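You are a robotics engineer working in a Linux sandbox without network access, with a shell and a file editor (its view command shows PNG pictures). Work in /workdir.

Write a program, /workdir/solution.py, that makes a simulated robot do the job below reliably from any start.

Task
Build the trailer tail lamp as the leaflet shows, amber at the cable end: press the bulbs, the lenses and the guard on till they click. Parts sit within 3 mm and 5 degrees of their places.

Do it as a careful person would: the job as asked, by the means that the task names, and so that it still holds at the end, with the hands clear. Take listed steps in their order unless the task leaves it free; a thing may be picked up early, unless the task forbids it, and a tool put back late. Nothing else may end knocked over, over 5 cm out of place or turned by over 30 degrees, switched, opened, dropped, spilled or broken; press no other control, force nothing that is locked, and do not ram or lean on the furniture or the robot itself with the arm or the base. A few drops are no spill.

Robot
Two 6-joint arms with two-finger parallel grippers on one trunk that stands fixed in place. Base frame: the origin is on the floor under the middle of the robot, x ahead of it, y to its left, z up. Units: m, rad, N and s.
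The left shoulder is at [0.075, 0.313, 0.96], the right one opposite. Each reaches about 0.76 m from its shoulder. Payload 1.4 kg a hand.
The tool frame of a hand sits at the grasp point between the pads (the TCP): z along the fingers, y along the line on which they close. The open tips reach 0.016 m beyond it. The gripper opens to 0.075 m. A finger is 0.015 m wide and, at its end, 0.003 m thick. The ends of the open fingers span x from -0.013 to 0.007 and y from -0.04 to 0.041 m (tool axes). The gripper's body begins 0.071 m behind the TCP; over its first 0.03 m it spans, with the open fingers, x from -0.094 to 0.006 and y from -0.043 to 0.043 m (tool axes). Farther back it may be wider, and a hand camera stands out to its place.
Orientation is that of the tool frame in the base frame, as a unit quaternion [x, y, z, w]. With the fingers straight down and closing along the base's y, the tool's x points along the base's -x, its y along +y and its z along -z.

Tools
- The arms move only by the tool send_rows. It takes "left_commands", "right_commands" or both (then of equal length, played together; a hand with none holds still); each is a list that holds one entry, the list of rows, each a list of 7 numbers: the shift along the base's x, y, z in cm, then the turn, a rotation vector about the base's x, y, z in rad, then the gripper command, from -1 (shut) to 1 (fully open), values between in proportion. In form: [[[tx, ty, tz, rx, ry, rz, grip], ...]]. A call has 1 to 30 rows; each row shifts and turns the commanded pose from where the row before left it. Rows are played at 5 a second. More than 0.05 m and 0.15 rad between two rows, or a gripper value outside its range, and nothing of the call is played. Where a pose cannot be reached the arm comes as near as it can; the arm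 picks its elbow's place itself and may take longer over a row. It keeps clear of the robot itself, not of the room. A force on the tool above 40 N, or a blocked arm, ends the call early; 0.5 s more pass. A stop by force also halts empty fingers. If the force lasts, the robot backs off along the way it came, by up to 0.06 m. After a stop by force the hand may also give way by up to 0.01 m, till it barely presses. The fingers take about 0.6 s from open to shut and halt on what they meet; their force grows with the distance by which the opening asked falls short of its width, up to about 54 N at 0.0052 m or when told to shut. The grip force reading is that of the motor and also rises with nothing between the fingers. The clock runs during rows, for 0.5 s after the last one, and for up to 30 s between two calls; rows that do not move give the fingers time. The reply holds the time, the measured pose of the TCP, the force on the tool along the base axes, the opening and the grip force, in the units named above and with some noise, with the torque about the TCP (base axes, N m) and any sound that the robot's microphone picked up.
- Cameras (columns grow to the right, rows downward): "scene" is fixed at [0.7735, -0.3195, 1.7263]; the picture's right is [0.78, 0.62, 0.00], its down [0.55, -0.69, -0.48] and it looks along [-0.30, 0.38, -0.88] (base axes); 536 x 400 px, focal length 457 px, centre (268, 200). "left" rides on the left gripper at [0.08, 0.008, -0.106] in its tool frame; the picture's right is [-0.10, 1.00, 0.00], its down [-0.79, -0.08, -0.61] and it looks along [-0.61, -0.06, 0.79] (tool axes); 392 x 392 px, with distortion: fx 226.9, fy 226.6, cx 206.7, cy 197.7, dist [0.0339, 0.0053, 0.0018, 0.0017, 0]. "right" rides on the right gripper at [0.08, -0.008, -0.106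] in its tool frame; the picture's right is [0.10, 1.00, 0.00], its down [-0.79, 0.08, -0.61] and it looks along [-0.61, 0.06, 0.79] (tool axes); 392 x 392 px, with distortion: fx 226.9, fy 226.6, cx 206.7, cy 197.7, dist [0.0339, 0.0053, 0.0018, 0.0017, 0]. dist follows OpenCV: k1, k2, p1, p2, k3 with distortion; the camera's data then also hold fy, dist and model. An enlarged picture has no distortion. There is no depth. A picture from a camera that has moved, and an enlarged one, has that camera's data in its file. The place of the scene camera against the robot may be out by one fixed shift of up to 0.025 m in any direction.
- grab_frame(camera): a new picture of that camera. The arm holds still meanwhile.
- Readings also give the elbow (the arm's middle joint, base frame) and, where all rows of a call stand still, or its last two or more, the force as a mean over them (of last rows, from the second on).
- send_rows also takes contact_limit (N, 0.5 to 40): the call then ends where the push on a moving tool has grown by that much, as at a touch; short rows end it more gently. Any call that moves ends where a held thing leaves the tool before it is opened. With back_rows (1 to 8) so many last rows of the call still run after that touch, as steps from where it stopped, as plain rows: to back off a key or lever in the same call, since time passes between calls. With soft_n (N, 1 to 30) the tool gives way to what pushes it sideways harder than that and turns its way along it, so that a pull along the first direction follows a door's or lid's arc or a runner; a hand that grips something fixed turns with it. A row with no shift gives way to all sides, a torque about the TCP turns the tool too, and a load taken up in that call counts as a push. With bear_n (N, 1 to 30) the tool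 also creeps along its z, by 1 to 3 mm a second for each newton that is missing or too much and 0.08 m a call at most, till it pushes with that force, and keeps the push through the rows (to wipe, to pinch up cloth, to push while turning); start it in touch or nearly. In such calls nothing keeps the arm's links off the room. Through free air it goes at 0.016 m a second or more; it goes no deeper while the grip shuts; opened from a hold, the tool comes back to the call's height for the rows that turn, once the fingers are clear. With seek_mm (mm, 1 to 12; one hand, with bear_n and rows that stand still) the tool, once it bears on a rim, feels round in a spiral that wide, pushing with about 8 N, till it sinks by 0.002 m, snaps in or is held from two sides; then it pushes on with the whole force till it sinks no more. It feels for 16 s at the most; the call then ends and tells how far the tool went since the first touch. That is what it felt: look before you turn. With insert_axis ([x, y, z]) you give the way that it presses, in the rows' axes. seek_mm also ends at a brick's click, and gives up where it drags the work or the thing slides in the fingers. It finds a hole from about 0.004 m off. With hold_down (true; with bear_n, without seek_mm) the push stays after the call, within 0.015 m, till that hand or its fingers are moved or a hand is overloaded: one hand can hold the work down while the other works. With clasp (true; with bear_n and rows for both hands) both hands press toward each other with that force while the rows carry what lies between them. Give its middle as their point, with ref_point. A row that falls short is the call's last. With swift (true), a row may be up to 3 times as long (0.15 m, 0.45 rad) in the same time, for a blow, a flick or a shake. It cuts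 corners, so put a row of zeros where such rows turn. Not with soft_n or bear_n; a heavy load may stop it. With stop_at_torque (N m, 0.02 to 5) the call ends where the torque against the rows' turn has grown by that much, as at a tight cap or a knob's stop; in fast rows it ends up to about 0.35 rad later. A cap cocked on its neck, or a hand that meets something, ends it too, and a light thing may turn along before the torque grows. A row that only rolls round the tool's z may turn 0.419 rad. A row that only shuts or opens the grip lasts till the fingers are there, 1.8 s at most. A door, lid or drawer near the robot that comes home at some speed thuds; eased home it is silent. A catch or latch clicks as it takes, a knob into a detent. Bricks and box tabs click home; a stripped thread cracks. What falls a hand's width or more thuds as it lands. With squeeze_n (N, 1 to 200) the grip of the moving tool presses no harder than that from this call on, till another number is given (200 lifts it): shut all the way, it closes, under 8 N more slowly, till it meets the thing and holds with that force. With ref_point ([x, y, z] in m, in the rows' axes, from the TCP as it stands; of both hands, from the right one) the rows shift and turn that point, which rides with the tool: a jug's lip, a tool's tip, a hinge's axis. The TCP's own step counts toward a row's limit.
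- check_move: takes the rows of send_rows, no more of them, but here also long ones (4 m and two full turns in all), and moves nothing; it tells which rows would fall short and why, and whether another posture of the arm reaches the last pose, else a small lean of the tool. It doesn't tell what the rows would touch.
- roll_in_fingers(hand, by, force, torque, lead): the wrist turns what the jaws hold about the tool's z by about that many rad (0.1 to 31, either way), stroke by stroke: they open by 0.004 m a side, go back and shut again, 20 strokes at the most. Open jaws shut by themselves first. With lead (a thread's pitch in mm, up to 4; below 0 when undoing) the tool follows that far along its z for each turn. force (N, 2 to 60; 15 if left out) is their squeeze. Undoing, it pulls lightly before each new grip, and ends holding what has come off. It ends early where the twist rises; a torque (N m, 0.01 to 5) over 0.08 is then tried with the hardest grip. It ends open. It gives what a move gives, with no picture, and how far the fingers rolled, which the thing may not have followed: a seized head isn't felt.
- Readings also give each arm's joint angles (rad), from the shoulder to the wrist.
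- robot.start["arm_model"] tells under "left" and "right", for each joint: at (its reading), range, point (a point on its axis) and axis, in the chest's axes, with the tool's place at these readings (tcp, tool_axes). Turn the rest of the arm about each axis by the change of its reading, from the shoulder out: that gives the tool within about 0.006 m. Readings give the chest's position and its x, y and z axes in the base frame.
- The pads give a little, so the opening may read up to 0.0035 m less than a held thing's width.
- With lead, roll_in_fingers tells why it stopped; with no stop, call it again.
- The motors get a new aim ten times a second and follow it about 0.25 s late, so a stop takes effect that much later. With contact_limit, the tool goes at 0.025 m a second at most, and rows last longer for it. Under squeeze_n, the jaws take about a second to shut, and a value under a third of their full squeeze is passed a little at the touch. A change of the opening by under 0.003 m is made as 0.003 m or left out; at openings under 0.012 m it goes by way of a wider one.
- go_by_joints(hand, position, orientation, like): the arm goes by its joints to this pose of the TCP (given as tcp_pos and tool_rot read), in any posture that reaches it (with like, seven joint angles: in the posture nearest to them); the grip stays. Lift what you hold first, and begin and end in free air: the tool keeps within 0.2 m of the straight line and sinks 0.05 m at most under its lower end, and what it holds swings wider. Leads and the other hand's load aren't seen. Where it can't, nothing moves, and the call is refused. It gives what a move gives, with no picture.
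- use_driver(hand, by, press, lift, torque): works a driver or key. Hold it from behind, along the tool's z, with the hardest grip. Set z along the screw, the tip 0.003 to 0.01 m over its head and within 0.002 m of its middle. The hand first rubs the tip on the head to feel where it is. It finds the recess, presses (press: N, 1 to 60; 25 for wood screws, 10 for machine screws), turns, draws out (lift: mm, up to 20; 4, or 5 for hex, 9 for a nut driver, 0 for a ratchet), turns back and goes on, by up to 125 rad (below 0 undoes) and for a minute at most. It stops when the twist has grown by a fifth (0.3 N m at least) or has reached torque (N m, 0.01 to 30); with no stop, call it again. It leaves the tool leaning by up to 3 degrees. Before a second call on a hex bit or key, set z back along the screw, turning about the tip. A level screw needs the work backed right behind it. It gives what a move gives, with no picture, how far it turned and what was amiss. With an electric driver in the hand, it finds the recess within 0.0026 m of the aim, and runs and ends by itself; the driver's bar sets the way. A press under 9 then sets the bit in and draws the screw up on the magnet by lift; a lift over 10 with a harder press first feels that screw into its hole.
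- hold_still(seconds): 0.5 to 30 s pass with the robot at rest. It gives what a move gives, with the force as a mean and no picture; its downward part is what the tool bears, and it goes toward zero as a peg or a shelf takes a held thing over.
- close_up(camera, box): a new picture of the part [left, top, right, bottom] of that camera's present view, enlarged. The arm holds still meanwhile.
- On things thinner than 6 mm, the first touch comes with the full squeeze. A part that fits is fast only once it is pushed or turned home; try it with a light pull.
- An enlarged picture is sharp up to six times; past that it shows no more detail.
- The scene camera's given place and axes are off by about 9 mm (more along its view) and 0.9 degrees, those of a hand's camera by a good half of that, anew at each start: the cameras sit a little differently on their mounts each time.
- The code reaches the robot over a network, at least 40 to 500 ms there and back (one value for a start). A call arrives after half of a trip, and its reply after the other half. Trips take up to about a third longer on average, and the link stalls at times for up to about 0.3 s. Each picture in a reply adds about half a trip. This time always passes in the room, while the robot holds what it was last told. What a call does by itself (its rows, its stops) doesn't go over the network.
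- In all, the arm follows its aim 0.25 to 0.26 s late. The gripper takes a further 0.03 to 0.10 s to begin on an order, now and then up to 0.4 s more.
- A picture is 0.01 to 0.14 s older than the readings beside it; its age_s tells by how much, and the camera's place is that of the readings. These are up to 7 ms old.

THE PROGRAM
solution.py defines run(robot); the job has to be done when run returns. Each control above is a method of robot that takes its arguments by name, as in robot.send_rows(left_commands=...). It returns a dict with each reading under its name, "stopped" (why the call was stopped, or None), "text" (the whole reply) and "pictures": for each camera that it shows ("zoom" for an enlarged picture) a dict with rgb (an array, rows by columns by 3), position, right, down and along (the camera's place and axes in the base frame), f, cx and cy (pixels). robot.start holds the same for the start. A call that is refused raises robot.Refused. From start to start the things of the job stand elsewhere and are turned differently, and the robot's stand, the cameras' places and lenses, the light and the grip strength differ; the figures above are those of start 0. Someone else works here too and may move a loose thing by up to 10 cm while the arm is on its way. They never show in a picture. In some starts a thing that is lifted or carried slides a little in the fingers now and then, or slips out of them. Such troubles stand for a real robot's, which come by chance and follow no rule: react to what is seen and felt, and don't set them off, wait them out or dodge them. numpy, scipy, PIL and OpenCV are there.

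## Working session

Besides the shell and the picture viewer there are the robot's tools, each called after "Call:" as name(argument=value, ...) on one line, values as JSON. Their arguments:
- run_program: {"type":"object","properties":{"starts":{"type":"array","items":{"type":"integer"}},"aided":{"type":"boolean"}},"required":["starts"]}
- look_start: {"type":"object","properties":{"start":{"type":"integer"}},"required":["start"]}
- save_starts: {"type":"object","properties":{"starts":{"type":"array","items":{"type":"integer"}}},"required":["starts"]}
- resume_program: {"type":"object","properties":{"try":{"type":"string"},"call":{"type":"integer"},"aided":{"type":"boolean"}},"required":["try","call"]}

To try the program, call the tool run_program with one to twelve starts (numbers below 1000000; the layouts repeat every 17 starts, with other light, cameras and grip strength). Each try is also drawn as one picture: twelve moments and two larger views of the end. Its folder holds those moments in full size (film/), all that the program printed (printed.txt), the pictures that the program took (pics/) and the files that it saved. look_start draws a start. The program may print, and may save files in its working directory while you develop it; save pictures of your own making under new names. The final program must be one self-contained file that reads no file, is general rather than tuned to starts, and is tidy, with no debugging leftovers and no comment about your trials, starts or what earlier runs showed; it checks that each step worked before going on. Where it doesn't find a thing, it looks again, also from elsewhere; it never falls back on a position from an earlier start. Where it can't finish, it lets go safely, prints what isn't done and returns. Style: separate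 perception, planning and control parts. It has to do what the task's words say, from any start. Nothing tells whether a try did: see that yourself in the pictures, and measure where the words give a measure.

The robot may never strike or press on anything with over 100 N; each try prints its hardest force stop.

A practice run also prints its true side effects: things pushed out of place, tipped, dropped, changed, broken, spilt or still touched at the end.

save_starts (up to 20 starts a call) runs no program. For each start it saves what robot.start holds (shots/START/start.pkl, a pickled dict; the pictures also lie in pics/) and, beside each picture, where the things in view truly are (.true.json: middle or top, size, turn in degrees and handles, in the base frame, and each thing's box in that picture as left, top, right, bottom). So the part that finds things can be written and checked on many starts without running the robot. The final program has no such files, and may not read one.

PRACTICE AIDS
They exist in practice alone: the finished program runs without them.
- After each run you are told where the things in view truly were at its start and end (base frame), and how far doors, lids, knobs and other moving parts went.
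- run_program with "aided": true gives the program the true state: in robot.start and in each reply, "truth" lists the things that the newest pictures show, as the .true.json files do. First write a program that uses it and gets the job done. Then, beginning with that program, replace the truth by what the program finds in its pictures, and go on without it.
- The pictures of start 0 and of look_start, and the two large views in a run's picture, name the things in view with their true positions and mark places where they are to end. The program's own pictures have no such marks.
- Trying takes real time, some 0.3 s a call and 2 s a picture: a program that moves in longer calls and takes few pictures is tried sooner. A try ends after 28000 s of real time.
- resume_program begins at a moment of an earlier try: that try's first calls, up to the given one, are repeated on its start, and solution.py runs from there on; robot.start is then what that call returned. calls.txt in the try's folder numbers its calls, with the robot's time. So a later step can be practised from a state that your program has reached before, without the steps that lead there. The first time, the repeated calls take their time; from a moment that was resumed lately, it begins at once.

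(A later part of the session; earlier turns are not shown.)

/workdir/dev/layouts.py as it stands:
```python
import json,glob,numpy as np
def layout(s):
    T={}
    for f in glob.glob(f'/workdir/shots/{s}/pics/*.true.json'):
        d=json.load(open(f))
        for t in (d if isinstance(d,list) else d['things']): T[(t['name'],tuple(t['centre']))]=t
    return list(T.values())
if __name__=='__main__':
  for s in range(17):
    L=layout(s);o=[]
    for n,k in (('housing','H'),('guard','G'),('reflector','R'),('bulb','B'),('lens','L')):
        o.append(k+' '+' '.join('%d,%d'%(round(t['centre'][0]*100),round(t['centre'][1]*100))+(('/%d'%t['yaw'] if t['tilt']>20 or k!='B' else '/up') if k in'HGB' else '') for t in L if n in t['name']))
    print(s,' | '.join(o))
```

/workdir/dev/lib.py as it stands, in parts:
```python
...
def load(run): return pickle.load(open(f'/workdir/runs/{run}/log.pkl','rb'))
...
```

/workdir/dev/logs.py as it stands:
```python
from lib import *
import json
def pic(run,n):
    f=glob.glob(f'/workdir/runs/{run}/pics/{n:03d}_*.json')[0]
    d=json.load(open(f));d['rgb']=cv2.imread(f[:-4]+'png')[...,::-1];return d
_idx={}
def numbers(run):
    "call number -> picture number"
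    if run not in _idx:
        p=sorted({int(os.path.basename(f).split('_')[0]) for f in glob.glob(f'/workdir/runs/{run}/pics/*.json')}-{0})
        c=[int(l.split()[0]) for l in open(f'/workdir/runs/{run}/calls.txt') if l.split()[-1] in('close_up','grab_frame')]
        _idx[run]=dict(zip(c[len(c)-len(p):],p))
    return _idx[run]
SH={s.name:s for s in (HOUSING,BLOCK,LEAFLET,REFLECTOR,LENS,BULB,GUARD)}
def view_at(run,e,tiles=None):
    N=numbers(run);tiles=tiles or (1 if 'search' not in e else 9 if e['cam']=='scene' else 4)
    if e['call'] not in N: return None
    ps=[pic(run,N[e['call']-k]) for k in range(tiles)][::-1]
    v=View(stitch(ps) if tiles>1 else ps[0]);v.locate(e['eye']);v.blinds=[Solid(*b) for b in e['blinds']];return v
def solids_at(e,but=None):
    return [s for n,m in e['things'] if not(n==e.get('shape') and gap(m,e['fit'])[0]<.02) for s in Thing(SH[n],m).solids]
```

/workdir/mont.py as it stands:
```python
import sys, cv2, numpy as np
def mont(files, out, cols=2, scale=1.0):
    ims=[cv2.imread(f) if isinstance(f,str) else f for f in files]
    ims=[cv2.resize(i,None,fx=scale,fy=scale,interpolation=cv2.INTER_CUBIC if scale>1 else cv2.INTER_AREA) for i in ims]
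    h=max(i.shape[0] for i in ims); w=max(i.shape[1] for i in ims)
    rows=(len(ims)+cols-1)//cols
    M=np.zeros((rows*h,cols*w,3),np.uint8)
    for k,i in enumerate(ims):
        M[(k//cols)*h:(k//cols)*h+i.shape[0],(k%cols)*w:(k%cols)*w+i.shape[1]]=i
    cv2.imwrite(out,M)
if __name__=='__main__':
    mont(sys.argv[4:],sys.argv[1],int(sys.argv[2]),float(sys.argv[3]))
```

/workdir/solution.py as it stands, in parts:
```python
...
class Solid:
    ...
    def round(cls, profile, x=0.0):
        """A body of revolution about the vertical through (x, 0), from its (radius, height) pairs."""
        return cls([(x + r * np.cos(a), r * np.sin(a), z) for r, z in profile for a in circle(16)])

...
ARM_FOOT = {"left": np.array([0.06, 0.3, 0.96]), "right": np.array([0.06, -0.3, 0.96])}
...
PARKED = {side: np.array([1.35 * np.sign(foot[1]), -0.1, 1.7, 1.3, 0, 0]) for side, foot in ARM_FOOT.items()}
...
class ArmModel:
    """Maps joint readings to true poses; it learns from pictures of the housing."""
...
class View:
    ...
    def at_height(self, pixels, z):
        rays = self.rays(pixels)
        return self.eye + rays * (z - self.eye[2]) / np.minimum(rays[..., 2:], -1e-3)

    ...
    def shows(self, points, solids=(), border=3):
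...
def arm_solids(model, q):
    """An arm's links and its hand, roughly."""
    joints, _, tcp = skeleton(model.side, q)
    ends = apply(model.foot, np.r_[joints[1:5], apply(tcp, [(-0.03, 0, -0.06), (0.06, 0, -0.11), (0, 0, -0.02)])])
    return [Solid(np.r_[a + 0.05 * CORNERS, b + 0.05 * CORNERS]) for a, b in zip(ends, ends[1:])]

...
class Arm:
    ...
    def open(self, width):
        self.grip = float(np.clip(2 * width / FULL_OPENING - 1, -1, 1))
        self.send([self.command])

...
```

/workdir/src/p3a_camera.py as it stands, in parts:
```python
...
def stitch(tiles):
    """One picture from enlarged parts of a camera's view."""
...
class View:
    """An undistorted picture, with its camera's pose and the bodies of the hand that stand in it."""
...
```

```bash
cd /workdir && ls runs/032_start45/pics | head -30; sed -n 1,30p runs/032_start45/calls.txt | cut -c1-140; cat dev/sh.py | head -40; cat dev/ck.py
```

```text
000_left.json
000_left.png
000_right.json
000_right.png
000_scene.json
000_scene.png
006_zoom.json
006_zoom.png
007_zoom.json
007_zoom.png
008_zoom.json
008_zoom.png
009_zoom.json
009_zoom.png
010_zoom.json
010_zoom.png
011_zoom.json
011_zoom.png
012_zoom.json
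012_zoom.png
013_zoom.json
013_zoom.png
014_zoom.json
014_zoom.png
018_zoom.json
018_zoom.png
019_zoom.json
019_zoom.png
020_zoom.json
020_zoom.png
1 6.6 s send_rows
2 10.3 s send_rows
3 16.5 s send_rows
4 16.6 s close_up
5 16.7 s close_up
6 16.7 s close_up
7 16.8 s close_up
8 16.9 s close_up
9 17.0 s close_up
10 17.1 s close_up
11 17.2 s close_up
12 17.3 s close_up
13 26.6 s send_rows
14 27.4 s send_rows
15 27.4 s close_up
16 27.5 s close_up
17 27.6 s close_up
18 27.7 s close_up
19 36.9 s send_rows
20 37.7 s send_rows
21 44.3 s send_rows
22 45.0 s send_rows
23 45.1 s close_up
24 45.2 s close_up
25 45.3 s close_up
26 45.4 s close_up
27 52.7 s send_rows
28 52.8 s close_up
29 52.9 s close_up
30 52.9 s close_up
"sh.py run cols scale call... : pictures of these calls with fits drawn"
from logs import *
run=sys.argv[1];L=load(run);ims=[]
for c in sys.argv[4:]:
    r=run=c.split(":")[0] if ":" in c else run
    if ':' in c: r,c=c.split(':');L=load(r)
    es=[e for e in L if e['call']==int(c)]
    if not es: im=pic(r,numbers(r)[int(c)])['rgb'][...,::-1].copy()
    else:
        e=es[-1];v=view_at(r,e);k=2 if v.size[0]<500 else 1
        if 'search' in e:
            im=draw(v,None,None,k)
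            for n,m in e['things']: draw(v,SH[n],m,k,im=im)
        else: im=draw(v,SH[e['shape']],e['fit'],k,solids=solids_at(e) if not e['held'] or e['shape']=='housing' else ())
    im=cv2.resize(im,(784,784*im.shape[0]//im.shape[1]),interpolation=cv2.INTER_AREA);cv2.putText(im,c,(8,30),0,1,(0,255,255),2);ims.append(im)
mont(ims,'/workdir/v/a.png',int(sys.argv[2]),float(sys.argv[3]))
from logs import *
import solution as S, base64, zlib, io
class _R: n=0; start=None; truth=None; last={'time_s':0}
def ck(run,call):
    S._S['robot']=_R(); S._say=lambda *a:None; S._say0=lambda *a:None
    f,_R.start,_=S._U(io.BytesIO(zlib.decompress(base64.b64decode(open(f'/workdir/runs/{run}/ck/{call}').read())))).load(); S._S['scout']=f.scout; return f
```

```bash
cd /workdir && cat src/p3a_camera.py
```

```text
# ======================================================================================================
# Perception, 1: pictures, and fitting the outline of a shape to them
# ======================================================================================================

# From the logarithms of red, green and blue to redness, blueness and (with less weight) brightness.
HUE_AXES = np.float32([[0.5, -0.25, 0.06], [-0.5, -0.25, 0.06], [0, 0.5, 0.06]])
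EDGE_BORDER = 70
BLOOM = 0.45    # pixels by which a bright area looks wider than it is


def given_pose(picture):
    u, _, v = np.linalg.svd(np.array([picture["right"], picture["down"], picture["along"]], float).T)
    return pose(u @ v, picture["position"])


def stitch(tiles):
    """One picture from enlarged parts of a camera's view."""
    f = min(tile["f"] for tile in tiles)
    spans = [(np.array([[0, 0], tile["rgb"].shape[1::-1]]) - (tile["cx"], tile["cy"])) * f / tile["f"] for tile in tiles]
    low, high = np.min(spans, (0, 1)), np.max(spans, (0, 1))
    rgb = np.zeros((*np.floor(high - low).astype(int)[::-1], 3), np.uint8)
    for tile, span in zip(tiles, spans):
        k = f / tile["f"]
        corner = np.maximum(np.floor(span[0] - low).astype(int), 0)
        part = rgb[corner[1]:int(span[1, 1] - low[1]) + 1, corner[0]:int(span[1, 0] - low[0]) + 1]
        part[:] = cv2.warpAffine(np.ascontiguousarray(tile["rgb"], np.uint8),
                                 np.c_[k * np.eye(2), span[0] - low - corner + (k - 1) / 2], part.shape[1::-1],
                                 flags=cv2.INTER_CUBIC, borderMode=cv2.BORDER_REPLICATE)
    return dict(tiles[0], rgb=rgb, f=f, cx=-low[0], cy=-low[1])


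def edge_maps(image, contrast):
    """An image's slopes, and its edges as the cosine and sine of twice their direction; all saturate."""
    gy, gx = np.gradient(np.atleast_3d(cv2.GaussianBlur(image, (0, 0), 0.8)) / contrast, axis=(0, 1))
    energy = (gx * gx + gy * gy).sum(2) + 0.25
    return np.tanh(gx[..., 0] / 3), np.tanh(gy[..., 0] / 3), (gx * gx - gy * gy).sum(2) / energy, 2 * (gx * gy).sum(2) / energy


class View:
    """An undistorted picture, with its camera's pose and the bodies of the hand that stand in it."""

    def __init__(self, picture, arm=None, q=None, blinds=()):
        self.given, self.arm, self.q, self.blinds = given_pose(picture), arm, q, blinds
        self.f = picture["f"]
        self.centre = np.array([picture["cx"], picture["cy"]]) - 0.5
        self.rgb = np.ascontiguousarray(picture["rgb"], np.uint8)
        self.size = np.array(self.rgb.shape[1::-1])
        if picture.get("dist") is not None:
            lens = np.array([[self.f, 0, self.centre[0]], [0, picture["fy"], self.centre[1]], [0, 0, 1]])
            ideal = np.array([[self.f, 0, self.centre[0]], [0, self.f, self.centre[1]], [0, 0, 1]])
            maps = cv2.initUndistortRectifyMap(lens, np.array(picture["dist"], float), None, ideal,
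                                               tuple(map(int, self.size)), cv2.CV_32FC1)
            self.rgb = cv2.remap(self.rgb, *maps, cv2.INTER_CUBIC, borderMode=cv2.BORDER_REPLICATE)
        light = np.log(self.rgb.astype(np.float32) + 20)
        self.maps = {"grey": np.sqrt(self.rgb.astype(np.float32) / 255).mean(2), "colour": light @ HUE_AXES}
        self.known_edges = {}
        self.locate(self.given if arm is None else arm.camera(q))

    def locate(self, camera):
        self.pose, self.from_world, self.eye = camera, inverse(camera), camera[:3, 3]

    def project(self, points):
        c = apply(self.from_world, points)
        return self.f * c[..., :2] / np.maximum(c[..., 2:], 1e-3) + self.centre

    def rays(self, pixels):
        flat = (np.asarray(pixels, float) - self.centre) / self.f
        return unit(np.concatenate([flat, np.ones_like(flat[..., :1])], -1)) @ self.pose[:3, :3].T

    def at_height(self, pixels, z):
        rays = self.rays(pixels)
        return self.eye + rays * (z - self.eye[2]) / np.minimum(rays[..., 2:], -1e-3)

    def scale(self, point):
        """Pixels per metre at a point."""
        return self.f / max(apply(self.from_world, point)[2], 0.02)

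    def detail(self, points):
        """Pixels per metre at points of a level plane, along the way in which it is foreshortened."""
        return self.f * (self.eye - points)[..., 2] / ((self.eye - points) ** 2).sum(-1)

    def shows(self, points, solids=(), border=3):
        pixels, local = self.project(points), apply(self.from_world, points)
        seen = ((pixels > border) & (pixels < self.size - 1 - border)).all(1) & (local[:, 2] > 0.02)
        for solid in self.blinds:
            seen[seen] = ~solid.hides(local[seen], np.zeros(3))
        for solid in solids:
            seen[seen] = ~solid.hides(points[seen], self.eye)
        return seen

    def sample(self, name, pixels):
        pixels = pixels.astype(np.float32)
        return cv2.remap(self.maps[name], pixels[..., 0], pixels[..., 1], cv2.INTER_LINEAR,
                         borderMode=cv2.BORDER_REPLICATE)

    def edges(self, name, shrink, contrast):
        """The edge maps of a shrunk map, with a border."""
        if (name, shrink, contrast) not in self.known_edges:
            image = cv2.resize(self.maps[name], None, fx=shrink, fy=shrink, interpolation=cv2.INTER_AREA)
            self.known_edges[name, shrink, contrast] = [np.pad(m, EDGE_BORDER) for m in edge_maps(image, contrast)]
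        return self.known_edges[name, shrink, contrast]


# An outline is an array with one row per point: its place, its tangent, and the way to its brighter side
# (zero if either side may be the brighter).

def ring(radius, z, count, outward=0, x=0.0):
    out = rot_z(circle(count))[..., 0]
    return np.c_[out * radius + (x, 0, z), np.cross(UP, out), out * outward]


def line(a, b, count, bright=(0, 0, 0)):
    a, b = np.array(a, float), np.array(b, float)
    t = 0.05 + 0.9 * (np.arange(count)[:, None] + 0.5) / count
    return np.c_[a + t * (b - a), np.tile(unit(b - a), (count, 1)), np.tile(bright, (count, 1))]


def oblong(xs, ys, z, counts, outward=0):
    return np.concatenate(
        [line((xs[0], y, z), (xs[1], y, z), counts[0], (0, s * outward, 0)) for y, s in zip(ys, (-1, 1))]
        + [line((x, ys[0], z), (x, ys[1], z), counts[1], (s * outward, 0, 0)) for x, s in zip(xs, (-1, 1))])


def silhouette(profile, eye, step):
    """The outline, as seen from the eye, of a convex body of revolution given by (radius, height) pairs."""
    points = np.concatenate([ring(r, z, 48)[:, :3] for r, z in profile])
    along = unit(points.mean(0) - eye)
    right = unit(np.cross(along, np.eye(3)[np.abs(along).argmin()]))
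    local = (points - eye) @ np.array([right, np.cross(along, right), along]).T
    flat = local[:, :2] / local[:, 2:] * local[:, 2].mean()
    corners = ConvexHull(flat).vertices
    corners = np.r_[corners, corners[0]]
    way = np.r_[0, np.cumsum(np.linalg.norm(np.diff(flat[corners], axis=0), axis=1))]
    marks = np.arange(step / 2, way[-1], step)
    here, ahead = (np.array([np.interp(s, way, column) for column in points[corners].T]).T for s in (marks, marks + 1e-4))
    return np.c_[here, unit(ahead - here), 0 * here]


def facing(outline, eye, least=0.0):
    """The points of a ring that have the eye on their outer side, or on their darker side if they have one."""
    out = np.where(outline[:, 6:].any(), -outline[:, 6:], np.cross(outline[:, 3:6], UP))
    return outline[(unit(eye - outline[:, :3]) * out).sum(1) > least]


def unhidden(outline, solids, eye):
    for solid in solids:
        outline = outline[~solid.hides(outline[:, :3], eye)]
    return outline


def find_edges(view, name, pixels, normals, signs, reach):
    """For each pixel, the offset along its normal of the best edge within reach, and that edge's slope."""
    step = max(0.5, reach / 16)
    s = np.arange(-reach - 4 * step, reach + 4.01 * step, step)
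    along = pixels[:, None] + s[None, :, None] * normals[:, None]
    across = max(1.5, 2 * step) * normals[:, None, ::-1] * (1, -1)
    profile = sum(view.sample(name, along + k * across) for k in (-1, 0, 1)) / 3
    slope = ndimage.gaussian_filter1d(profile, 1.4, axis=1, order=1) / step
    if slope.ndim == 3:
        slope = np.linalg.norm(slope, axis=2)
    else:
        slope = np.where(signs[:, None] == 0, np.abs(slope), slope * signs[:, None])
    inner = slope[:, 1:-1]
    merit = np.maximum(inner, 0) ** 0.7 * np.exp(-0.5 * (s[1:-1] / (0.6 * reach + 0.5)) ** 2)
    merit[(inner < slope[:, :-2]) | (inner <= slope[:, 2:])] = 0
    rows, best = np.arange(len(pixels)), merit.argmax(1) + 1
    a, b, c = slope[rows, best - 1], slope[rows, best], slope[rows, best + 1]
    offset = s[best] + step * np.clip(0.5 * (a - c) / np.minimum(a - 2 * b + c, -1e-9), -1, 1)
    return offset, np.where(merit.max(1) > 0, b * 2 * step, 0)


def outline_in(view, shape, m, solids):
    """The visible points of a shape's outline at pose m: their places in it, pixels, normals and bright sides."""
    outline = shape.outline(apply(inverse(m), view.eye))
    points, tangents, brights = np.split(outline[view.shows(apply(m, outline[:, :3]), solids)], 3, axis=1)
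    pixels = view.project(apply(m, points))
    normals = unit(view.project(apply(m, points + 1e-4 * tangents)) - pixels)[:, ::-1] * (-1, 1)
    bright = view.project(apply(m, points + 1e-4 * brights)) - pixels
    return points, pixels, normals, np.sign(np.round((bright * normals).sum(1), 9))


@dataclass
class Fit:
    pose: np.ndarray
    covariance: np.ndarray
    support: float      # the share of the visible outline that lies on edges of the picture
    quality: float = 0.0    # also weighs how well the edges' directions agree, and how much is in view


def fit_outline(view, shape, start, spread, reaches, solids, prior, jaws=None):
    """Moves a shape from start till its outline lies on the picture's edges.

    spread: how far the pose may be from prior, as three shifts and three turns in the axes of the world or the jaws.
    reaches: how far to look for edges in each round, in metres at the shape.
    """
    root = np.kron(np.eye(2), (prior if jaws is None else inverse(jaws) @ prior)[:3, :3]) / np.array(spread)[:, None]
    m, stiffness, swell = start, np.eye(7), 0.0     # the seventh unknown: how far outside the outline the edges seem to be
    stiffness[:6, :6] = root.T @ root
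    for reach in reaches:
        points, pixels, normals, signs = outline_in(view, shape, m, solids)
        if len(points) < 12:
            return Fit(m, np.linalg.inv(stiffness)[:6, :6], 0.0)
        scale = view.scale(apply(m, points.mean(0)))
        outward = np.sign(((pixels - view.project(apply(m, shape.middle))) * normals).sum(1)) * shape.edge_doubt(points) * scale
        pixels, width = pixels + (swell * outward)[:, None] * normals, max(1.5, reach * scale)
        offsets, slopes = find_edges(view, shape.map, pixels, normals, signs, width)
        targets = pixels + (offsets + BLOOM * signs)[:, None] * normals
        strength, noise = np.clip(slopes / shape.contrast, 0, 1), max(0.35, 0.2 * width)
        for _ in range(4):
            error, jacobian = edge_errors(view, m, points, targets, normals)
            error, jacobian = error + swell * outward, np.c_[jacobian, outward]
            weight = strength ** 2 / (noise ** 2 + error ** 2) / 4
            information = stiffness + jacobian.T @ (jacobian * weight[:, None])
            pull = stiffness @ np.r_[untwist(inverse(prior) @ m), swell] + jacobian.T @ (weight * error)
            step = -np.linalg.solve(information, pull)
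            m, swell = m @ twist(step), swell + step[6]
    return Fit(m, np.linalg.inv(information)[:6, :6], np.mean((np.abs(error) < max(0.8, 0.35 * width)) & (strength > 0.4)))


def edge_errors(view, m, points, targets, normals):
    """The distances in pixels of a shape's points from their edges, and how they change with its pose."""
    local = view.from_world @ m
    c = apply(local, points)
    flat = c[:, :2] / c[:, 2:]
    error = ((view.f * flat + view.centre - targets) * normals).sum(1)
    gradient = (view.f / c[:, 2:] * np.c_[normals, -(flat * normals).sum(1)]) @ local[:3, :3]
    return error, np.c_[gradient, np.cross(points, gradient)]


def outline_shift(view, shape, a, b, solids):
    """How far a shape's edges at pose b are from those at pose a, as a root mean square in metres at the shape."""
    points, pixels, normals, _ = outline_in(view, shape, a, solids)
    return np.sqrt(np.mean(edge_errors(view, b, points, pixels, normals)[0] ** 2)) / view.scale(apply(a, shape.middle))


def slide_outline(view, shape, m, reach, solids, pitch=0.00125):
    """Slides a shape's outline along the picture's axes by up to reach, in steps of pitch; gives the best pose and its merit."""
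    points, pixels, normals, signs = outline_in(view, shape, m, solids)
    if len(points) < 12:
        return m, 0.0
    centre = apply(m, points.mean(0))
    shrink = min(1.0, 0.7 ** round(-np.log(pitch * view.scale(centre)) / np.log(0.7)))
    span = np.minimum(np.broadcast_to(reach, 2) * view.scale(centre) * shrink + 1, EDGE_BORDER - 1).astype(int)
    slope_x, slope_y, cosine, sine = view.edges(shape.map, shrink, shape.contrast)
    merit = 0
    for (u, v), (nx, ny), sign in zip(np.round((pixels + 0.5) * shrink - 0.5).astype(int) + EDGE_BORDER, normals, signs):
        window = np.s_[v - span[1]:v + span[1] + 1, u - span[0]:u + span[0] + 1]
        if sign:
            merit = merit + sign * (nx * slope_x[window] + ny * slope_y[window])
        else:
            merit = merit + (nx * nx - ny * ny) * cosine[window] + 2 * nx * ny * sine[window]
    shift = (np.array(np.unravel_index(merit.argmax(), merit.shape))[::-1] - span) / shrink
    turn = turn_between(centre - view.eye, view.rays(view.project(centre) + shift))
    return pose(at=view.eye) @ pose(turn) @ pose(at=-view.eye) @ m, merit.max() / len(points)


def best_fit(view, shape, starts, reach, spread, solids=(), finest=0.001, favour=0.0, jaws=None):
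    """Slides a shape from each of several poses, and fits it from the two that do best. The middle one is ahead by favour.

    jaws: the pose of the fingers, if they hold it. It cannot then be off towards either of them.
    """
    ways = np.array([jaws is None, 1.0])
    slid = [(*slide_outline(view, shape, m, reach * ways, solids), m, favour * (k == len(starts) // 2))
            for k, m in enumerate(starts)]
    fits = []
    for m, _, start, lead in sorted(slid, key=lambda each: -each[1] - 2 * each[3])[:2]:
        fit = fit_outline(view, shape, m, spread, (0.003, 0.002, 0.0015, 0.001, finest), solids, start, jaws)
        if finest < 0.001:      # edges that run side by side may have been taken for one another
            m = slide_outline(view, shape, pose(start[:3, :3], fit.pose[:3, 3]), 0.003 * ways, solids, 0.0005)[0]
            second = fit_outline(view, shape, m, spread, (0.001, 0.001, finest, finest), solids, start, jaws)
            fit = second if second.support > fit.support + 0.05 else fit
        merit = slide_outline(view, shape, fit.pose, 0, solids)[1]
        outline = shape.outline(apply(inverse(fit.pose), view.eye))
        in_view = view.shows(apply(fit.pose, outline[:, :3]), solids).sum()
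        fit.quality = (fit.support + merit) / 2 * min(1.0, in_view / min(0.6 * len(outline), 200))
        fits.append((fit.quality + lead, fit))
    return max(fits, key=lambda each: each[0])[1]


def match_plan(view, plan, centre, radius, yaws, count, solids=()):
    """The poses at which the picture, laid flat at the plan's height, looks most like the plan."""
    half = int(radius / plan.step) + plan.image.shape[1] // 2
    lens = np.array([[view.f, 0, view.centre[0]], [0, view.f, view.centre[1]], [0, 0, 1]])
    grid = np.array([[plan.step, 0, -half * plan.step], [0, plan.step, -half * plan.step], [0, 0, plan.height], [0, 0, 1]])
    blur = 0.7 * plan.step * view.f / (1.4 * (view.eye[2] - BENCH_Z))
    blurred = cv2.GaussianBlur(view.maps["colour"], (0, 0), max(0.5, blur))
    peaks = []
    for yaw in yaws:
        frame = on_bench(*centre[:2], yaw)
        flat = cv2.warpPerspective(blurred, lens @ (view.from_world @ frame)[:3] @ grid, (2 * half, 2 * half),
                                   flags=cv2.WARP_INVERSE_MAP | cv2.INTER_LINEAR, borderMode=cv2.BORDER_REPLICATE)
        merit = plan.match(flat)
        rows, columns = np.nonzero((merit > 0.15) & (merit == cv2.dilate(merit, np.ones((7, 7), np.uint8))))
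        middles = (np.c_[columns, rows] + np.array(plan.image.shape[1::-1]) // 2 - half) * plan.step
        poses = frame @ pose(at=np.c_[middles, 0 * rows])
        seen = view.shows(poses[:, :3, 3] + UP * plan.height) & (np.hypot(*middles.T) < radius)
        peaks += zip(merit[rows, columns][seen], poses[seen])
    poses = np.reshape([m for _, m in sorted(peaks, key=lambda peak: -peak[0])[:40 * count]], (-1, 4, 4))
    best = []
    for m in poses[view.shows(poses[:, :3, 3] + UP * plan.height, solids)]:
        if not any(np.less(gap(m, other), (0.015, 0.2)).all() for other in best):
            best.append(m)
            if len(best) == count:
                break
    return best
```

```bash
cd /workdir/dev && export OMP_NUM_THREADS=1 && cat logs.py && cat > t54.py <<'E'
from ck import *
run='032_start45'
N=numbers(run)
tiles=[pic(run,N[c]) for c in range(4,13)]
v=S.View(S.stitch(tiles))
cv2.imwrite('/workdir/v/a.png',cv2.resize(v.rgb[...,::-1],None,fx=0.7,fy=0.7,interpolation=cv2.INTER_AREA))
print(v.size)
E
python3 t54.py
```

```text
from lib import *
import json
def pic(run,n):
    f=glob.glob(f'/workdir/runs/{run}/pics/{n:03d}_*.json')[0]
    d=json.load(open(f));d['rgb']=cv2.imread(f[:-4]+'png')[...,::-1];return d
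_idx={}
def numbers(run):
    "call number -> picture number"
    if run not in _idx:
        p=sorted({int(os.path.basename(f).split('_')[0]) for f in glob.glob(f'/workdir/runs/{run}/pics/*.json')}-{0})
        c=[int(l.split()[0]) for l in open(f'/workdir/runs/{run}/calls.txt') if l.split()[-1] in('close_up','grab_frame')]
        _idx[run]=dict(zip(c[len(c)-len(p):],p))
    return _idx[run]
SH={s.name:s for s in (HOUSING,BLOCK,LEAFLET,REFLECTOR,LENS,BULB,GUARD)}
def view_at(run,e,tiles=None):
    N=numbers(run);tiles=tiles or (1 if 'search' not in e else 9 if e['cam']=='scene' else 4)
    if e['call'] not in N: return None
    ps=[pic(run,N[e['call']-k]) for k in range(tiles)][::-1]
    v=View(stitch(ps) if tiles>1 else ps[0]);v.locate(e['eye']);v.blinds=[Solid(*b) for b in e['blinds']];return v
def solids_at(e,but=None):
    return [s for n,m in e['things'] if not(n==e.get('shape') and gap(m,e['fit'])[0]<.02) for s in Thing(SH[n],m).solids]
[1576 1176]
```

View /workdir/v/a.png

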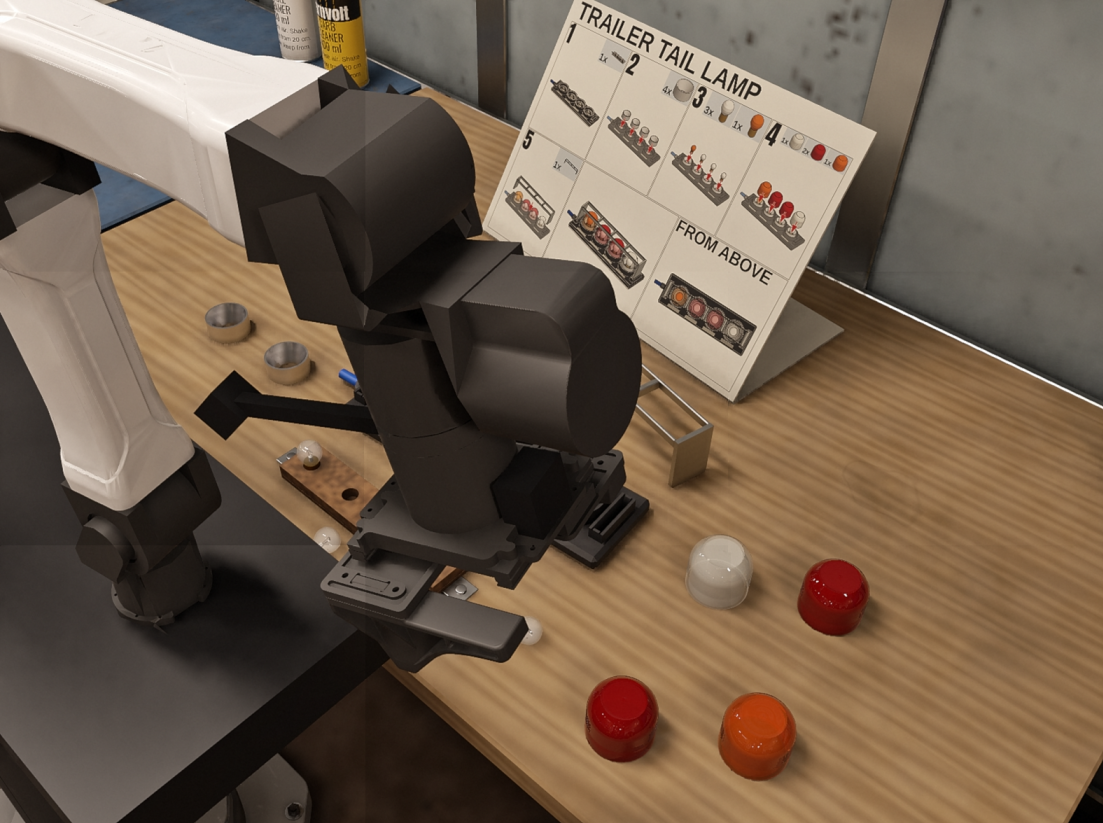

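```bash
cd /workdir && cat src/p4a_room.py; grep -n "PARKED" src/*.py | cut -c1-200
```

```text
# ======================================================================================================
# Planning, 1: room for the hand
# ======================================================================================================

TALLEST_PART = 0.062
RISE = 0.055    # the hand comes and goes straight up and down by this much, and looks from there


class Relief:
    """The height of whatever stands on the bench, on a grid."""
    STEP, CORNER, CELLS = 0.002, np.array([0.0, -1.0]), np.array([550, 1000])

    def __init__(self, solids):
        self.maps = {0: np.full(self.CELLS[::-1], BENCH_Z, np.float32)}
        for solid in solids:
            cells = self.cells(solid.points)
            low, high = cells.min(0), cells.max(0) + 1
            covered = cv2.fillConvexPoly(np.zeros((high - low)[::-1], np.uint8), cv2.convexHull(cells - low), 1)
            rows, columns = np.nonzero(covered)
            places = (np.c_[columns, rows] + low) * self.STEP + self.CORNER
            roof = solid.planes[solid.planes[:, 2] > 0.05]
            top = (-(places @ roof[:, :2].T + roof[:, 3]) / roof[:, 2]).min(1)
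            np.maximum.at(self.maps[0], (rows + low[1], columns + low[0]), top)

    def cells(self, points):
        return np.clip((points[..., :2] - self.CORNER) / self.STEP + 0.5, 0, self.CELLS - 1).astype(np.int32)

    def headroom(self, points, margin):
        """How far the lowest of each set of points is above all that stands within margin of it."""
        steps = round(margin / self.STEP)
        if steps not in self.maps:
            square = cv2.dilate(self.maps[0], np.ones((3, 3), np.uint8), iterations=(steps + 1) // 2)
            self.maps[steps] = cv2.dilate(square, cv2.getStructuringElement(cv2.MORPH_CROSS, (3, 3)), iterations=steps // 2)
        cells = self.cells(points)
        return (points[..., 2] - self.maps[steps][cells[..., 1], cells[..., 0]]).min(-1)


def finger_points(width, depths):
    """Points on the edges of both fingers, in the tool frame, for each of a stack of openings."""
    z, back, thick = FINGER[::-1].T
    half = np.asarray(width)[..., None, None] / 2
    edges = np.array([(x, side * y, depth, side) for depth in depths for side in (-1, 1)
                      for x in np.linspace(np.interp(depth, z, back), FINGER_FRONT, 3)
                      for y in (-0.005 if depth > 0 else 0, np.interp(depth, z, thick))])
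    return edges[:, :3] + half * edges[:, 3:] * (0, 1, 0)


def finger_ends(tcp, width):
    return apply(tcp, finger_points(width, (0.016, 0.008, 0, -0.01, -0.02, -0.03)))


BODY_POINTS = np.array([*itertools.product(np.linspace(-0.098, 0.007, 5), np.linspace(-0.047, 0.047, 4), [-0.064]),
                        *PALM.points, (0.03, 0, -0.116), (0.055, 0, -0.116),
                        *((x, y, z) for x, z in ((0.091, -0.1), (0.107, -0.12), (0.087, -0.135)) for y in (-0.021, 0, 0.021))])


def hand_body(tcp, width):
    return np.concatenate([apply(tcp, BODY_POINTS), apply(tcp, finger_points(width, (-0.041, -0.054)))], -2)


def arm_headroom(relief, model, q, margin):
    """The headroom of the forearm and of the wrist's motors, taken as balls."""
    joints, axes, _ = skeleton(model.side, q + model.offsets(q))
    balls = np.stack([joints[..., 2:4, :].mean(-2), joints[..., 3, :], joints[..., 4, :],
                      joints[..., 4, :] - 0.07 * axes[..., 4, :]], -2)
    return relief.headroom(apply(model.foot, balls), 0.044 + margin) - 0.048


def trunk_room(model, q, width):
    """How much more than needed the hand is off the robot's trunk: as the robot reckons it, and truly."""
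    rooms = []
    for tcp, needed in ((forward(model.side, q), 0.019), (forward(model.side, q + model.offsets(q)), 0.01)):
        points = np.concatenate([hand_body(tcp, width), apply(tcp, finger_points(width, (0.016, -0.01)))], -2)
        rooms += [solid.distance(points).min(-1) - needed for solid in TRUNK]
    return np.min(rooms, axis=0)


def lifted(model, tcp, height):
    """The pose this high on the way up from a working pose. Close to the trunk, that way bends away from it."""
    slant = np.interp((inverse(model.foot) @ tcp)[..., 0, 3], (0.205, 0.23), (0.8, 0))
    return shifted(tcp, np.multiply.outer(height, UP) + np.multiply.outer(slant * np.maximum(0, height - 0.012), (1, 0, 0)))


def working_cost(relief, model, tcp, width):
    """How awkward each of a stack of working poses is; infinite if the hand does not fit or reach."""
    midway = lifted(model, tcp, 0.025)
    q, raised = model.joints(tcp), model.joints(lifted(model, tcp, RISE))
    room = np.minimum(joint_room(q), joint_room(raised) + 0.02)
    swerve = np.abs((midway - tcp)[:, 0, 3] * tcp[:, 0, 1])
    cost = np.where((room > 0.04) & (swerve < 0.006), 2 * np.maximum(0, 1 - room / 0.35) ** 2 + 200 * swerve, np.inf)
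    left = np.nonzero(cost < np.inf)[0]
    ends, body = finger_ends(tcp[left], width[left]), hand_body(tcp[left], width[left])
    tightness, clear = np.full(len(left), np.inf), np.arange(len(left))
    for margin, price in ((0.002, 2.5), (0.004, 1.0), (0.006, 0.4), (0.01, 0.0)):
        clear = clear[(relief.headroom(ends[clear], margin) > 0.002) & (relief.headroom(body[clear], 2 * margin) > 1.5 * margin)]
        tightness[clear] = price
    cost[left] += tightness
    left = left[tightness < np.inf]
    room = np.min([*(trunk_room(model, each, width[left]) for each in (q[left], model.joints(midway[left]), raised[left])),
                   arm_headroom(relief, model, q[left], 0.012)], axis=0)
    fits = (room > 0) & (relief.headroom(finger_ends(midway[left], width[left]), 0.002) > 0.002)
    sight = np.linspace(model.camera(raised[left])[:, :3, 3], tcp[left, :3, 3], 12, axis=1)[:, :8]
    cost[left] += np.where(fits, np.maximum(0, 1.5 - room / 0.015) + 3 * (relief.headroom(sight, 0.006) < 0), np.inf)
    return cost


def travel_room(relief, model, q, width, load, margin=0.02):
    """The headroom at each of a stack of postures: over the relief, and also over any part that it may lack."""
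    tcp = model.tcp(q)
    points = np.concatenate([hand_body(tcp, width), apply(tcp, np.r_[finger_points(width, (0.016, -0.01)), load])], -2)
    room = np.minimum(relief.headroom(points, margin), arm_headroom(relief, model, q, margin))
    return room, np.minimum(room, points[..., 2].min(-1) - BENCH_Z - TALLEST_PART)


def joint_distance(a, b):
    return np.abs((a - b) * (1.6, 1.4, 1.2, 1, 1, 0.8)).max(-1)


def ladder(model, q, width):
    """Postures that lead away from q: straight up as far as that goes, then drawn in. Also how many are straight."""
    raised = model.joints(lifted(model, model.tcp(q), np.arange(0.02, 0.15, 0.02)))
    fine = (joint_room(raised) > 0.015) & (trunk_room(model, np.nan_to_num(raised), width) > 0.007)
    rungs = np.r_[[q], raised[np.cumprod(fine) > 0]]
    drawn_in = np.r_[q[0], PARKED[model.side][1:]]
    return np.r_[rungs, np.linspace(rungs[-1], drawn_in, 4)[1:]], len(rungs)


def route(relief, model, start, goal, width, load):
    """Joint waypoints from start to goal that keep well above the relief; None if there are none.

    load: the points of what is held, in the tool frame.
    """
    def price(a, b):
        q = np.moveaxis(np.linspace(*np.broadcast_arrays(a, b), 20), 0, -2)
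        room, safe_room = np.min(travel_room(relief, model, q, width, load), axis=-1)
        tightest = np.minimum(room, trunk_room(model, q, width).min(-1) - 0.007)
        return joint_distance(a, b) + 150 * np.maximum(0, 0.025 - safe_room) + 2000 * np.maximum(0, -tightest)

    ladders = []
    for end in (start, goal):
        rungs, straight = ladder(model, end, width)
        steps = np.r_[joint_distance(rungs[:straight - 1], rungs[1:straight]), price(rungs[straight - 1:-1], rungs[straight:])]
        ladders.append((rungs, np.r_[0, np.cumsum(steps)]))
    (up, up_price), (down, down_price) = ladders
    total = up_price[:, None] + price(up[:, None], down[None]) + down_price
    i, j = np.unravel_index(total.argmin(), total.shape)
    return [*up[1:i + 1], *down[j::-1]] if total[i, j] < 25 else None


def viewpoints(relief, model, point, distances):
    """Postures from which the hand's camera has a point in the free part of its picture."""
    rots = hand_rot(circle(24)[:, None], np.linspace(-0.4, 0.8, 7)).reshape(-1, 3, 3)
    eyes = point - np.multiply.outer(distances, turned(rots @ model.mount[:3, :3], unit(np.array([0, -0.35, 1]))))
    q = model.joints(pose(rots, eyes - turned(rots, model.mount[:3, 3]))).reshape(-1, 6)
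    q = q[joint_room(q) > 0.1]
    return q[(travel_room(relief, model, q, FULL_OPENING, NO_LOAD, 0.04)[1] > 0.04) & (trunk_room(model, q, FULL_OPENING) > 0.022)]


def clearness(camera, points, solids):
    """How well a hand's camera sees each point, from 0 to 1. The hand itself fills the lower part of its picture."""
    x, y, z = apply(inverse(camera), points).T
    inside = np.clip(np.min([0.75 * z - np.abs(x), 0.78 * z + y, -0.08 * z - y], axis=0) / 0.03, 0, 1)
    for solid in solids:
        inside[solid.hides(points, camera[:3, 3])] = 0
    return inside * np.minimum(1, 0.36 * (camera[2, 3] - points[:, 2]) / (x * x + y * y + z * z)) ** 2

src/p2_kinematics.py:14:PARKED = {side: np.array([1.35 * np.sign(foot[1]), -0.1, 1.7, 1.3, 0, 0]) for side, foot in ARM_FOOT.items()}
src/p4a_room.py:126:    drawn_in = np.r_[q[0], PARKED[model.side][1:]]
src/p5b_scout.py:26:        if joint_distance(arm.q, PARKED[arm.side]) > 0.15:
src/p5b_scout.py:27:            self.move(arm, PARKED[arm.side])
src/p5b_scout.py:92:            self.travel(arm, np.r_[azimuth, PARKED[arm.side][1:]])
```

```bash
cd /workdir && cat src/p2_kinematics.py; cd dev; python3 layouts.py | cut -c1-220
```

```text
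# ======================================================================================================
# Kinematics: the arm as it is read, and the arm as the pictures show it to be
# ======================================================================================================

SIDES = ("left", "right")
ARM_FOOT = {"left": np.array([0.06, 0.3, 0.96]), "right": np.array([0.06, -0.3, 0.96])}
SHOULDER, UPPER_ARM, FOREARM, WRIST, ELBOW_BEND = 0.02, 0.264, 0.25224, 0.074, 0.2402
TOOL = np.array([0.044, 0.0, 0.1663])
# Joints: azimuth, shoulder, elbow, wrist pitch, wrist yaw, roll.
JOINT_LOW = np.array([-2.0, -1.536, ELBOW_BEND + 0.1, -1.536, -1.536, -2.059])
JOINT_HIGH = np.array([2.0, 2.059, 3.054, 1.536, 1.536, 2.059])
FULL_OPENING, NO_LOAD = 0.075, np.zeros((0, 3))
PARKED = {side: np.array([1.35 * np.sign(foot[1]), -0.1, 1.7, 1.3, 0, 0]) for side, foot in ARM_FOOT.items()}


def hand_rot(azimuth, tilt):
    """The fingers lean by tilt towards azimuth and close across it; the camera looks that way too."""
    return rot_z(azimuth) @ rot_y(np.pi - tilt)


def link_pitches(q):
    return np.cumsum(q[..., 1:4], -1) - (0, ELBOW_BEND, 0)


def skeleton(side, q):
    """A point on each joint's axis, the axes, and the pose of the TCP."""
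    plane, pitch = rot_z(q[..., 0]), link_pitches(q)
    steps = np.zeros((*q.shape, 3))
    steps[..., 1, 0] = SHOULDER
    steps[..., 2:5, ::2] = np.stack([np.sin(pitch), np.cos(pitch)], -1) * [[UPPER_ARM], [FOREARM], [WRIST]]
    points = ARM_FOOT[side] + np.cumsum(steps, -2) @ plane.swapaxes(-1, -2)
    wrist = plane @ rot_y(pitch[..., 2])
    hand = wrist @ rot_x(q[..., 4]) @ rot_z(q[..., 5])
    axes = np.stack([plane[..., 2], *[plane[..., 1]] * 3, wrist[..., 0], hand[..., 2]], -2)
    return points, axes, pose(hand, points[..., 5, :] + hand @ TOOL)


def forward(side, q):
    return skeleton(side, q)[2]


def backward(side, m):
    """The joint angles for a pose of the TCP; not numbers if it is too far."""
    w = apply(m, -TOOL) - ARM_FOOT[side]
    azimuth = heading(w)
    r = rot_z(-azimuth) @ m[..., :3, :3]
    pitch = np.arctan2(r[..., 0, 2], r[..., 2, 2]) % (2 * np.pi)
    x, z = np.hypot(w[..., 0], w[..., 1]) - SHOULDER - WRIST * np.sin(pitch), w[..., 2] - WRIST * np.cos(pitch)
    cosine = (x * x + z * z - UPPER_ARM ** 2 - FOREARM ** 2) / (2 * UPPER_ARM * FOREARM)
    bend = np.arccos(np.where(np.abs(cosine) <= 1, cosine, np.nan))
    shoulder = np.arctan2(x, z) - np.arctan2(FOREARM * np.sin(bend), UPPER_ARM + FOREARM * np.cos(bend))
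    elbow = bend + ELBOW_BEND
    return np.stack([azimuth, shoulder, elbow, pitch - shoulder - elbow,
                     -np.arcsin(np.clip(r[..., 1, 2], -1, 1)), np.arctan2(r[..., 1, 0], r[..., 1, 1])], -1)


def joint_room(q):
    """How far the joints are from their nearest end."""
    return np.nan_to_num(np.minimum(q - JOINT_LOW, JOINT_HIGH - q).min(-1), nan=-1.0)


class ArmModel:
    """Maps joint readings to true poses; it learns from pictures of the housing."""

    # Expected sizes of: joint zeros (6), sag (3), the foot's pose (6), the camera's mount (6).
    SPREAD = np.r_[0.004, 0.015, 0.015, 0.05, 0.015, 0.06, [0.008] * 3,
                   [0.03] * 3, 0.012, 0.015, 0.03, [0.004] * 3, [0.006] * 3]
    # The shares of the upper arm, the forearm and the hand in the weight about each joint.
    LEVERS = np.array([[0, 0.5, 0, 0, 0, 0], [0, 0.4, 0.75, 0, 0, 0], [0, 0.1, 0.25, 1, 0, 0]])

    def __init__(self, side, mount):
        self.side, self.given_mount = side, mount
        self.forget()

    def forget(self):
        self.sightings, self.ready = [], False
        self.adopt(np.zeros(len(self.SPREAD)))

    def adopt(self, x):
        self.x = x
        self.foot = pose(at=ARM_FOOT[self.side]) @ twist(x[9:15]) @ pose(at=-ARM_FOOT[self.side])
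        self.mount = self.given_mount @ twist(x[15:21])

    def share_trunk(self, other):
        """Takes the trunk's place from the other arm's model."""
        moved = untwist(pose(at=-ARM_FOOT[self.side]) @ other.foot @ pose(at=ARM_FOOT[self.side]))
        self.adopt(np.r_[self.x[:9], moved, self.x[15:]])

    def offsets(self, q):
        return self.x[:6] + np.sin(link_pitches(q)) @ self.LEVERS * np.r_[0, self.x[6:9], 0, 0]

    def tcp(self, q):
        return self.foot @ forward(self.side, q + self.offsets(q))

    def camera(self, q):
        return self.tcp(q) @ self.mount

    def joints(self, m):
        """The readings at which the TCP truly has this pose."""
        q = backward(self.side, inverse(self.foot) @ m)
        return q - self.offsets(q - self.x[:6])

    def learn(self, q, housing, seen, covariance):
        """Takes in that at readings q the housing had the pose seen in the camera's frame."""
        tcp = apply(inverse(self.camera(q) @ seen), self.tcp(q)[:3, 3])
        lever = np.eye(6)
        lever[:3, 3:] = np.cross(np.eye(3), tcp)
        unmodelled = lever @ np.diag([0.0005] * 3 + [0.002] * 3) ** 2 @ lever.T
        self.sightings.append((q, housing, seen, np.linalg.cholesky(np.linalg.inv(covariance + unmodelled)).T))
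        self.adopt(least_squares(self.misfit, self.x, x_scale=self.SPREAD, max_nfev=8).x)

    def agreeing(self):
        """How many of the sightings the model explains."""
        return sum(gap(self.camera(q) @ seen, housing)[0] < 0.003 for q, housing, seen, _ in self.sightings)

    def misfit(self, x):
        self.adopt(x)
        q, housing, seen, weight = map(np.array, zip(*self.sightings))
        errors = turned(weight, untwist(inverse(self.camera(q) @ seen) @ housing))
        errors /= (1 + (errors ** 2).sum(1, keepdims=True) / 40) ** 0.25
        return np.r_[errors.ravel(), x / self.SPREAD]

0 H 45,15/-47 | G 54,21/143 | R 52,49 28,59 41,36 35,42 | B 36,3/163 27,19/-65 39,-2/-113 30,8/131 | L 64,-17 74,-7 65,-5 68,6
1 H 38,-26/-90 | G 50,-30/94 | R 61,-3 50,18 38,2 55,4 | B 22,-31/55 29,-16/-170 25,-44/-70 20,-22/89 | L 27,-53 39,-64 40,-54 53,-52
2 H 46,3/-39 | G 55,10/-45 | R 50,25 27,23 40,34 20,41 | B 35,-14/-71 24,-3/-76 51,-18/163 40,-3/37 | L 66,-34 79,-14 64,-14 70,5
3 H 44,-33/-89 | G 54,-39/-88 | R 42,-6 64,-26 64,-5 59,-14 | B 28,-33/-18 30,-13/143 34,-52/-44 26,-26/89 | L 31,-58 62,-70 47,-60 61,-60
4 H 38,-28/-84 | G 52,-19/-80 | R 50,16 37,-6 47,4 56,8 | B 20,-31/155 24,-7/108 24,-43/-65 21,-26/114 | L 32,-56 49,-56 52,-40 62,-47
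5 H 43,-26/-90 | G 58,-21/-112 | R 46,12 48,-1 57,6 30,-7 | B 36,-33/-26 36,-19/-16 32,-46/-63 26,-24/-143 | L 37,-63 51,-50 40,-51 63,-53
6 H 45,-28/-90 | G 58,-28/105 | R 54,6 38,11 46,8 29,-2 | B 32,-31/up 35,-24/-152 31,-46/174 32,-25/up | L 35,-61 57,-68 46,-62 59,-51
7 H 38,-26/-90 | G 52,-32/80 | R 19,-33 48,0 64,-3 58,-10 | B 26,-31/up 30,-21/-115 30,-41/-149 26,-25/up | L 28,-54 59,-64 49,-61 60,-52
8 H 38,24/-90 | G 49,27/90 | R 19,29 46,51 57,39 45,60 | B 26,19/up 30,31/-66 31,12/-8 26,25/up | L 44,-14 63,-18 48,5 60,-9
9 H 45,9/-94 | G 57,10/-82 | R 32,25 60,32 46,40 52,32 | B 26,1/-110 25,16/-169 33,-13/-126 26,-5/-132 | L 43,-27 57,-37 45,-18 61,-12
10 H 39,-24/-89 | G 50,-29/-87 | R 59,-30 28,-12 44,-1 56,4 | B 30,-30/-30 31,-19/135 32,-46/135 26,-25/up | L 38,-61 39,-71 48,-53 65,-48
11 H 39,-29/-85 | G 55,-32/-104 | R 34,-6 52,10 34,5 55,-10 | B 22,-33/62 26,-20/up 27,-47/154 21,-28/-130 | L 32,-67 47,-65 26,-58 42,-56
12 H 39,9/-49 | G 49,14/-42 | R 28,50 41,34 61,16 34,40 | B 33,-3/up 19,15/-108 43,-12/-73 26,9/33 | L 65,-29 77,-20 51,-16 57,-7
13 H 50,-16/-92 | G 62,-12/-95 | R 69,8 51,22 52,7 61,16 | B 32,-21/-107 40,-3/100 41,-34/91 36,-15/up | L 39,-53 51,-56 49,-42 69,-44
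14 H 46,10/-49 | G 56,18/-44 | R 44,45 31,29 40,36 23,34 | B 36,-7/122 22,13/-168 44,-7/up 28,-1/-113 | L 61,-17 74,-18 63,-8 72,3
15 H 41,7/144 | G 54,12/-48 | R 42,30 21,28 27,47 30,34 | B 35,-14/-101 18,7/146 56,-12/170 26,-5/-113 | L 64,-15 69,-25 53,-19 71,-10
16 H 39,7/-48 | G 49,12/-50 | R 20,9 49,25 21,35 27,29 | B 30,-8/-117 25,2/117 50,-14/-138 27,-4/-95 | L 64,-25 74,-21 59,-9 69,-4
```

```bash
cd /workdir/dev && export OMP_NUM_THREADS=1 && ls ../shots | head -40 | tr '\n' ' '; cat > t55.py <<'E'
from lib import *
import solution as S, pickle, json
for st in range(17):
    d=pickle.load(open(f'/workdir/shots/{st}/start.pkl','rb'))
    v=S.View(d['pictures']['scene'])
    T=json.load(open(glob.glob(f'/workdir/shots/{st}/pics/*scene.true.json')[0]))
    focus=v.at_height(v.centre,S.BENCH_Z)
    w=np.exp(-(np.linalg.norm(S.SEARCH_GRID-focus,axis=1)/0.25)**2)*v.shows(S.SEARCH_GRID)
    out=[]
    for side in S.SIDES:
        m=S.ArmModel(side,np.eye(4))
        out.append([round(float(w@v.shows(S.SEARCH_GRID,S.arm_solids(m,np.r_[np.sign(S.ARM_FOOT[side][1])*a,S.PARKED[side][1:]]))/w.sum()),2) for a in (1.9,1.35,0.7,0)])
    print(st,np.round(v.eye,2),np.round(focus[:2],2),out)
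E
python3 t55.py
```

```text
0 1 10 11 12 13 14 15 16 2 3 4 5 6 7 8 9 0 [ 0.77 -0.32  1.73] [0.44 0.1 ] [[1.0, 1.0, 1.0, 1.0], [1.0, 1.0, 1.0, 1.0]]
1 [ 0.06 -0.9   1.45] [ 0.35 -0.28] [[1.0, 1.0, 1.0, 1.0], [1.0, 0.84, 0.77, 0.98]]
2 [ 0.78 -0.75  1.39] [0.44 0.04] [[1.0, 1.0, 1.0, 1.0], [1.0, 1.0, 1.0, 1.0]]
3 [ 0.14 -1.1   1.4 ] [ 0.49 -0.17] [[1.0, 1.0, 1.0, 1.0], [1.0, 0.99, 0.91, 0.99]]
4 [-0.31  0.94  2.05] [ 0.37 -0.32] [[0.95, 0.94, 0.91, 0.81], [0.99, 0.99, 0.99, 0.96]]
5 [-0.    0.48  1.85] [ 0.42 -0.33] [[1.0, 1.0, 1.0, 0.99], [1.0, 1.0, 1.0, 0.93]]
6 [ 0.24 -0.83  1.61] [ 0.42 -0.21] [[1.0, 1.0, 1.0, 1.0], [1.0, 1.0, 0.77, 0.87]]
7 [-0.09  0.42  1.82] [ 0.47 -0.39] [[1.0, 1.0, 1.0, 1.0], [1.0, 1.0, 0.99, 0.86]]
8 [-0.19 -0.64  2.26] [0.53 0.23] [[1.0, 1.0, 1.0, 0.96], [1.0, 1.0, 0.99, 0.97]]
9 [0.06 1.   1.57] [ 0.41 -0.  ] [[1.0, 0.82, 0.42, 0.72], [1.0, 1.0, 1.0, 1.0]]
10 [0.08 0.09 1.66] [ 0.4  -0.28] [[1.0, 1.0, 1.0, 1.0], [1.0, 1.0, 0.99, 0.87]]
11 [-0.11 -0.91  1.41] [ 0.35 -0.24] [[1.0, 1.0, 1.0, 1.0], [0.96, 0.49, 0.83, 0.95]]
12 [ 0.63 -0.5   1.72] [ 0.4 -0. ] [[1.0, 1.0, 1.0, 1.0], [1.0, 1.0, 1.0, 0.98]]
13 [ 0.27 -0.88  1.39] [ 0.47 -0.13] [[1.0, 1.0, 1.0, 1.0], [1.0, 1.0, 0.85, 0.95]]
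14 [ 0.71 -0.65  1.44] [0.41 0.14] [[1.0, 1.0, 1.0, 1.0], [1.0, 1.0, 1.0, 1.0]]
15 [ 0.94 -0.94  1.71] [0.41 0.11] [[1.0, 1.0, 1.0, 1.0], [1.0, 1.0, 1.0, 1.0]]
16 [ 0.8  -0.97  1.55] [0.38 0.19] [[1.0, 1.0, 1.0, 1.0], [1.0, 1.0, 1.0, 1.0]]
```

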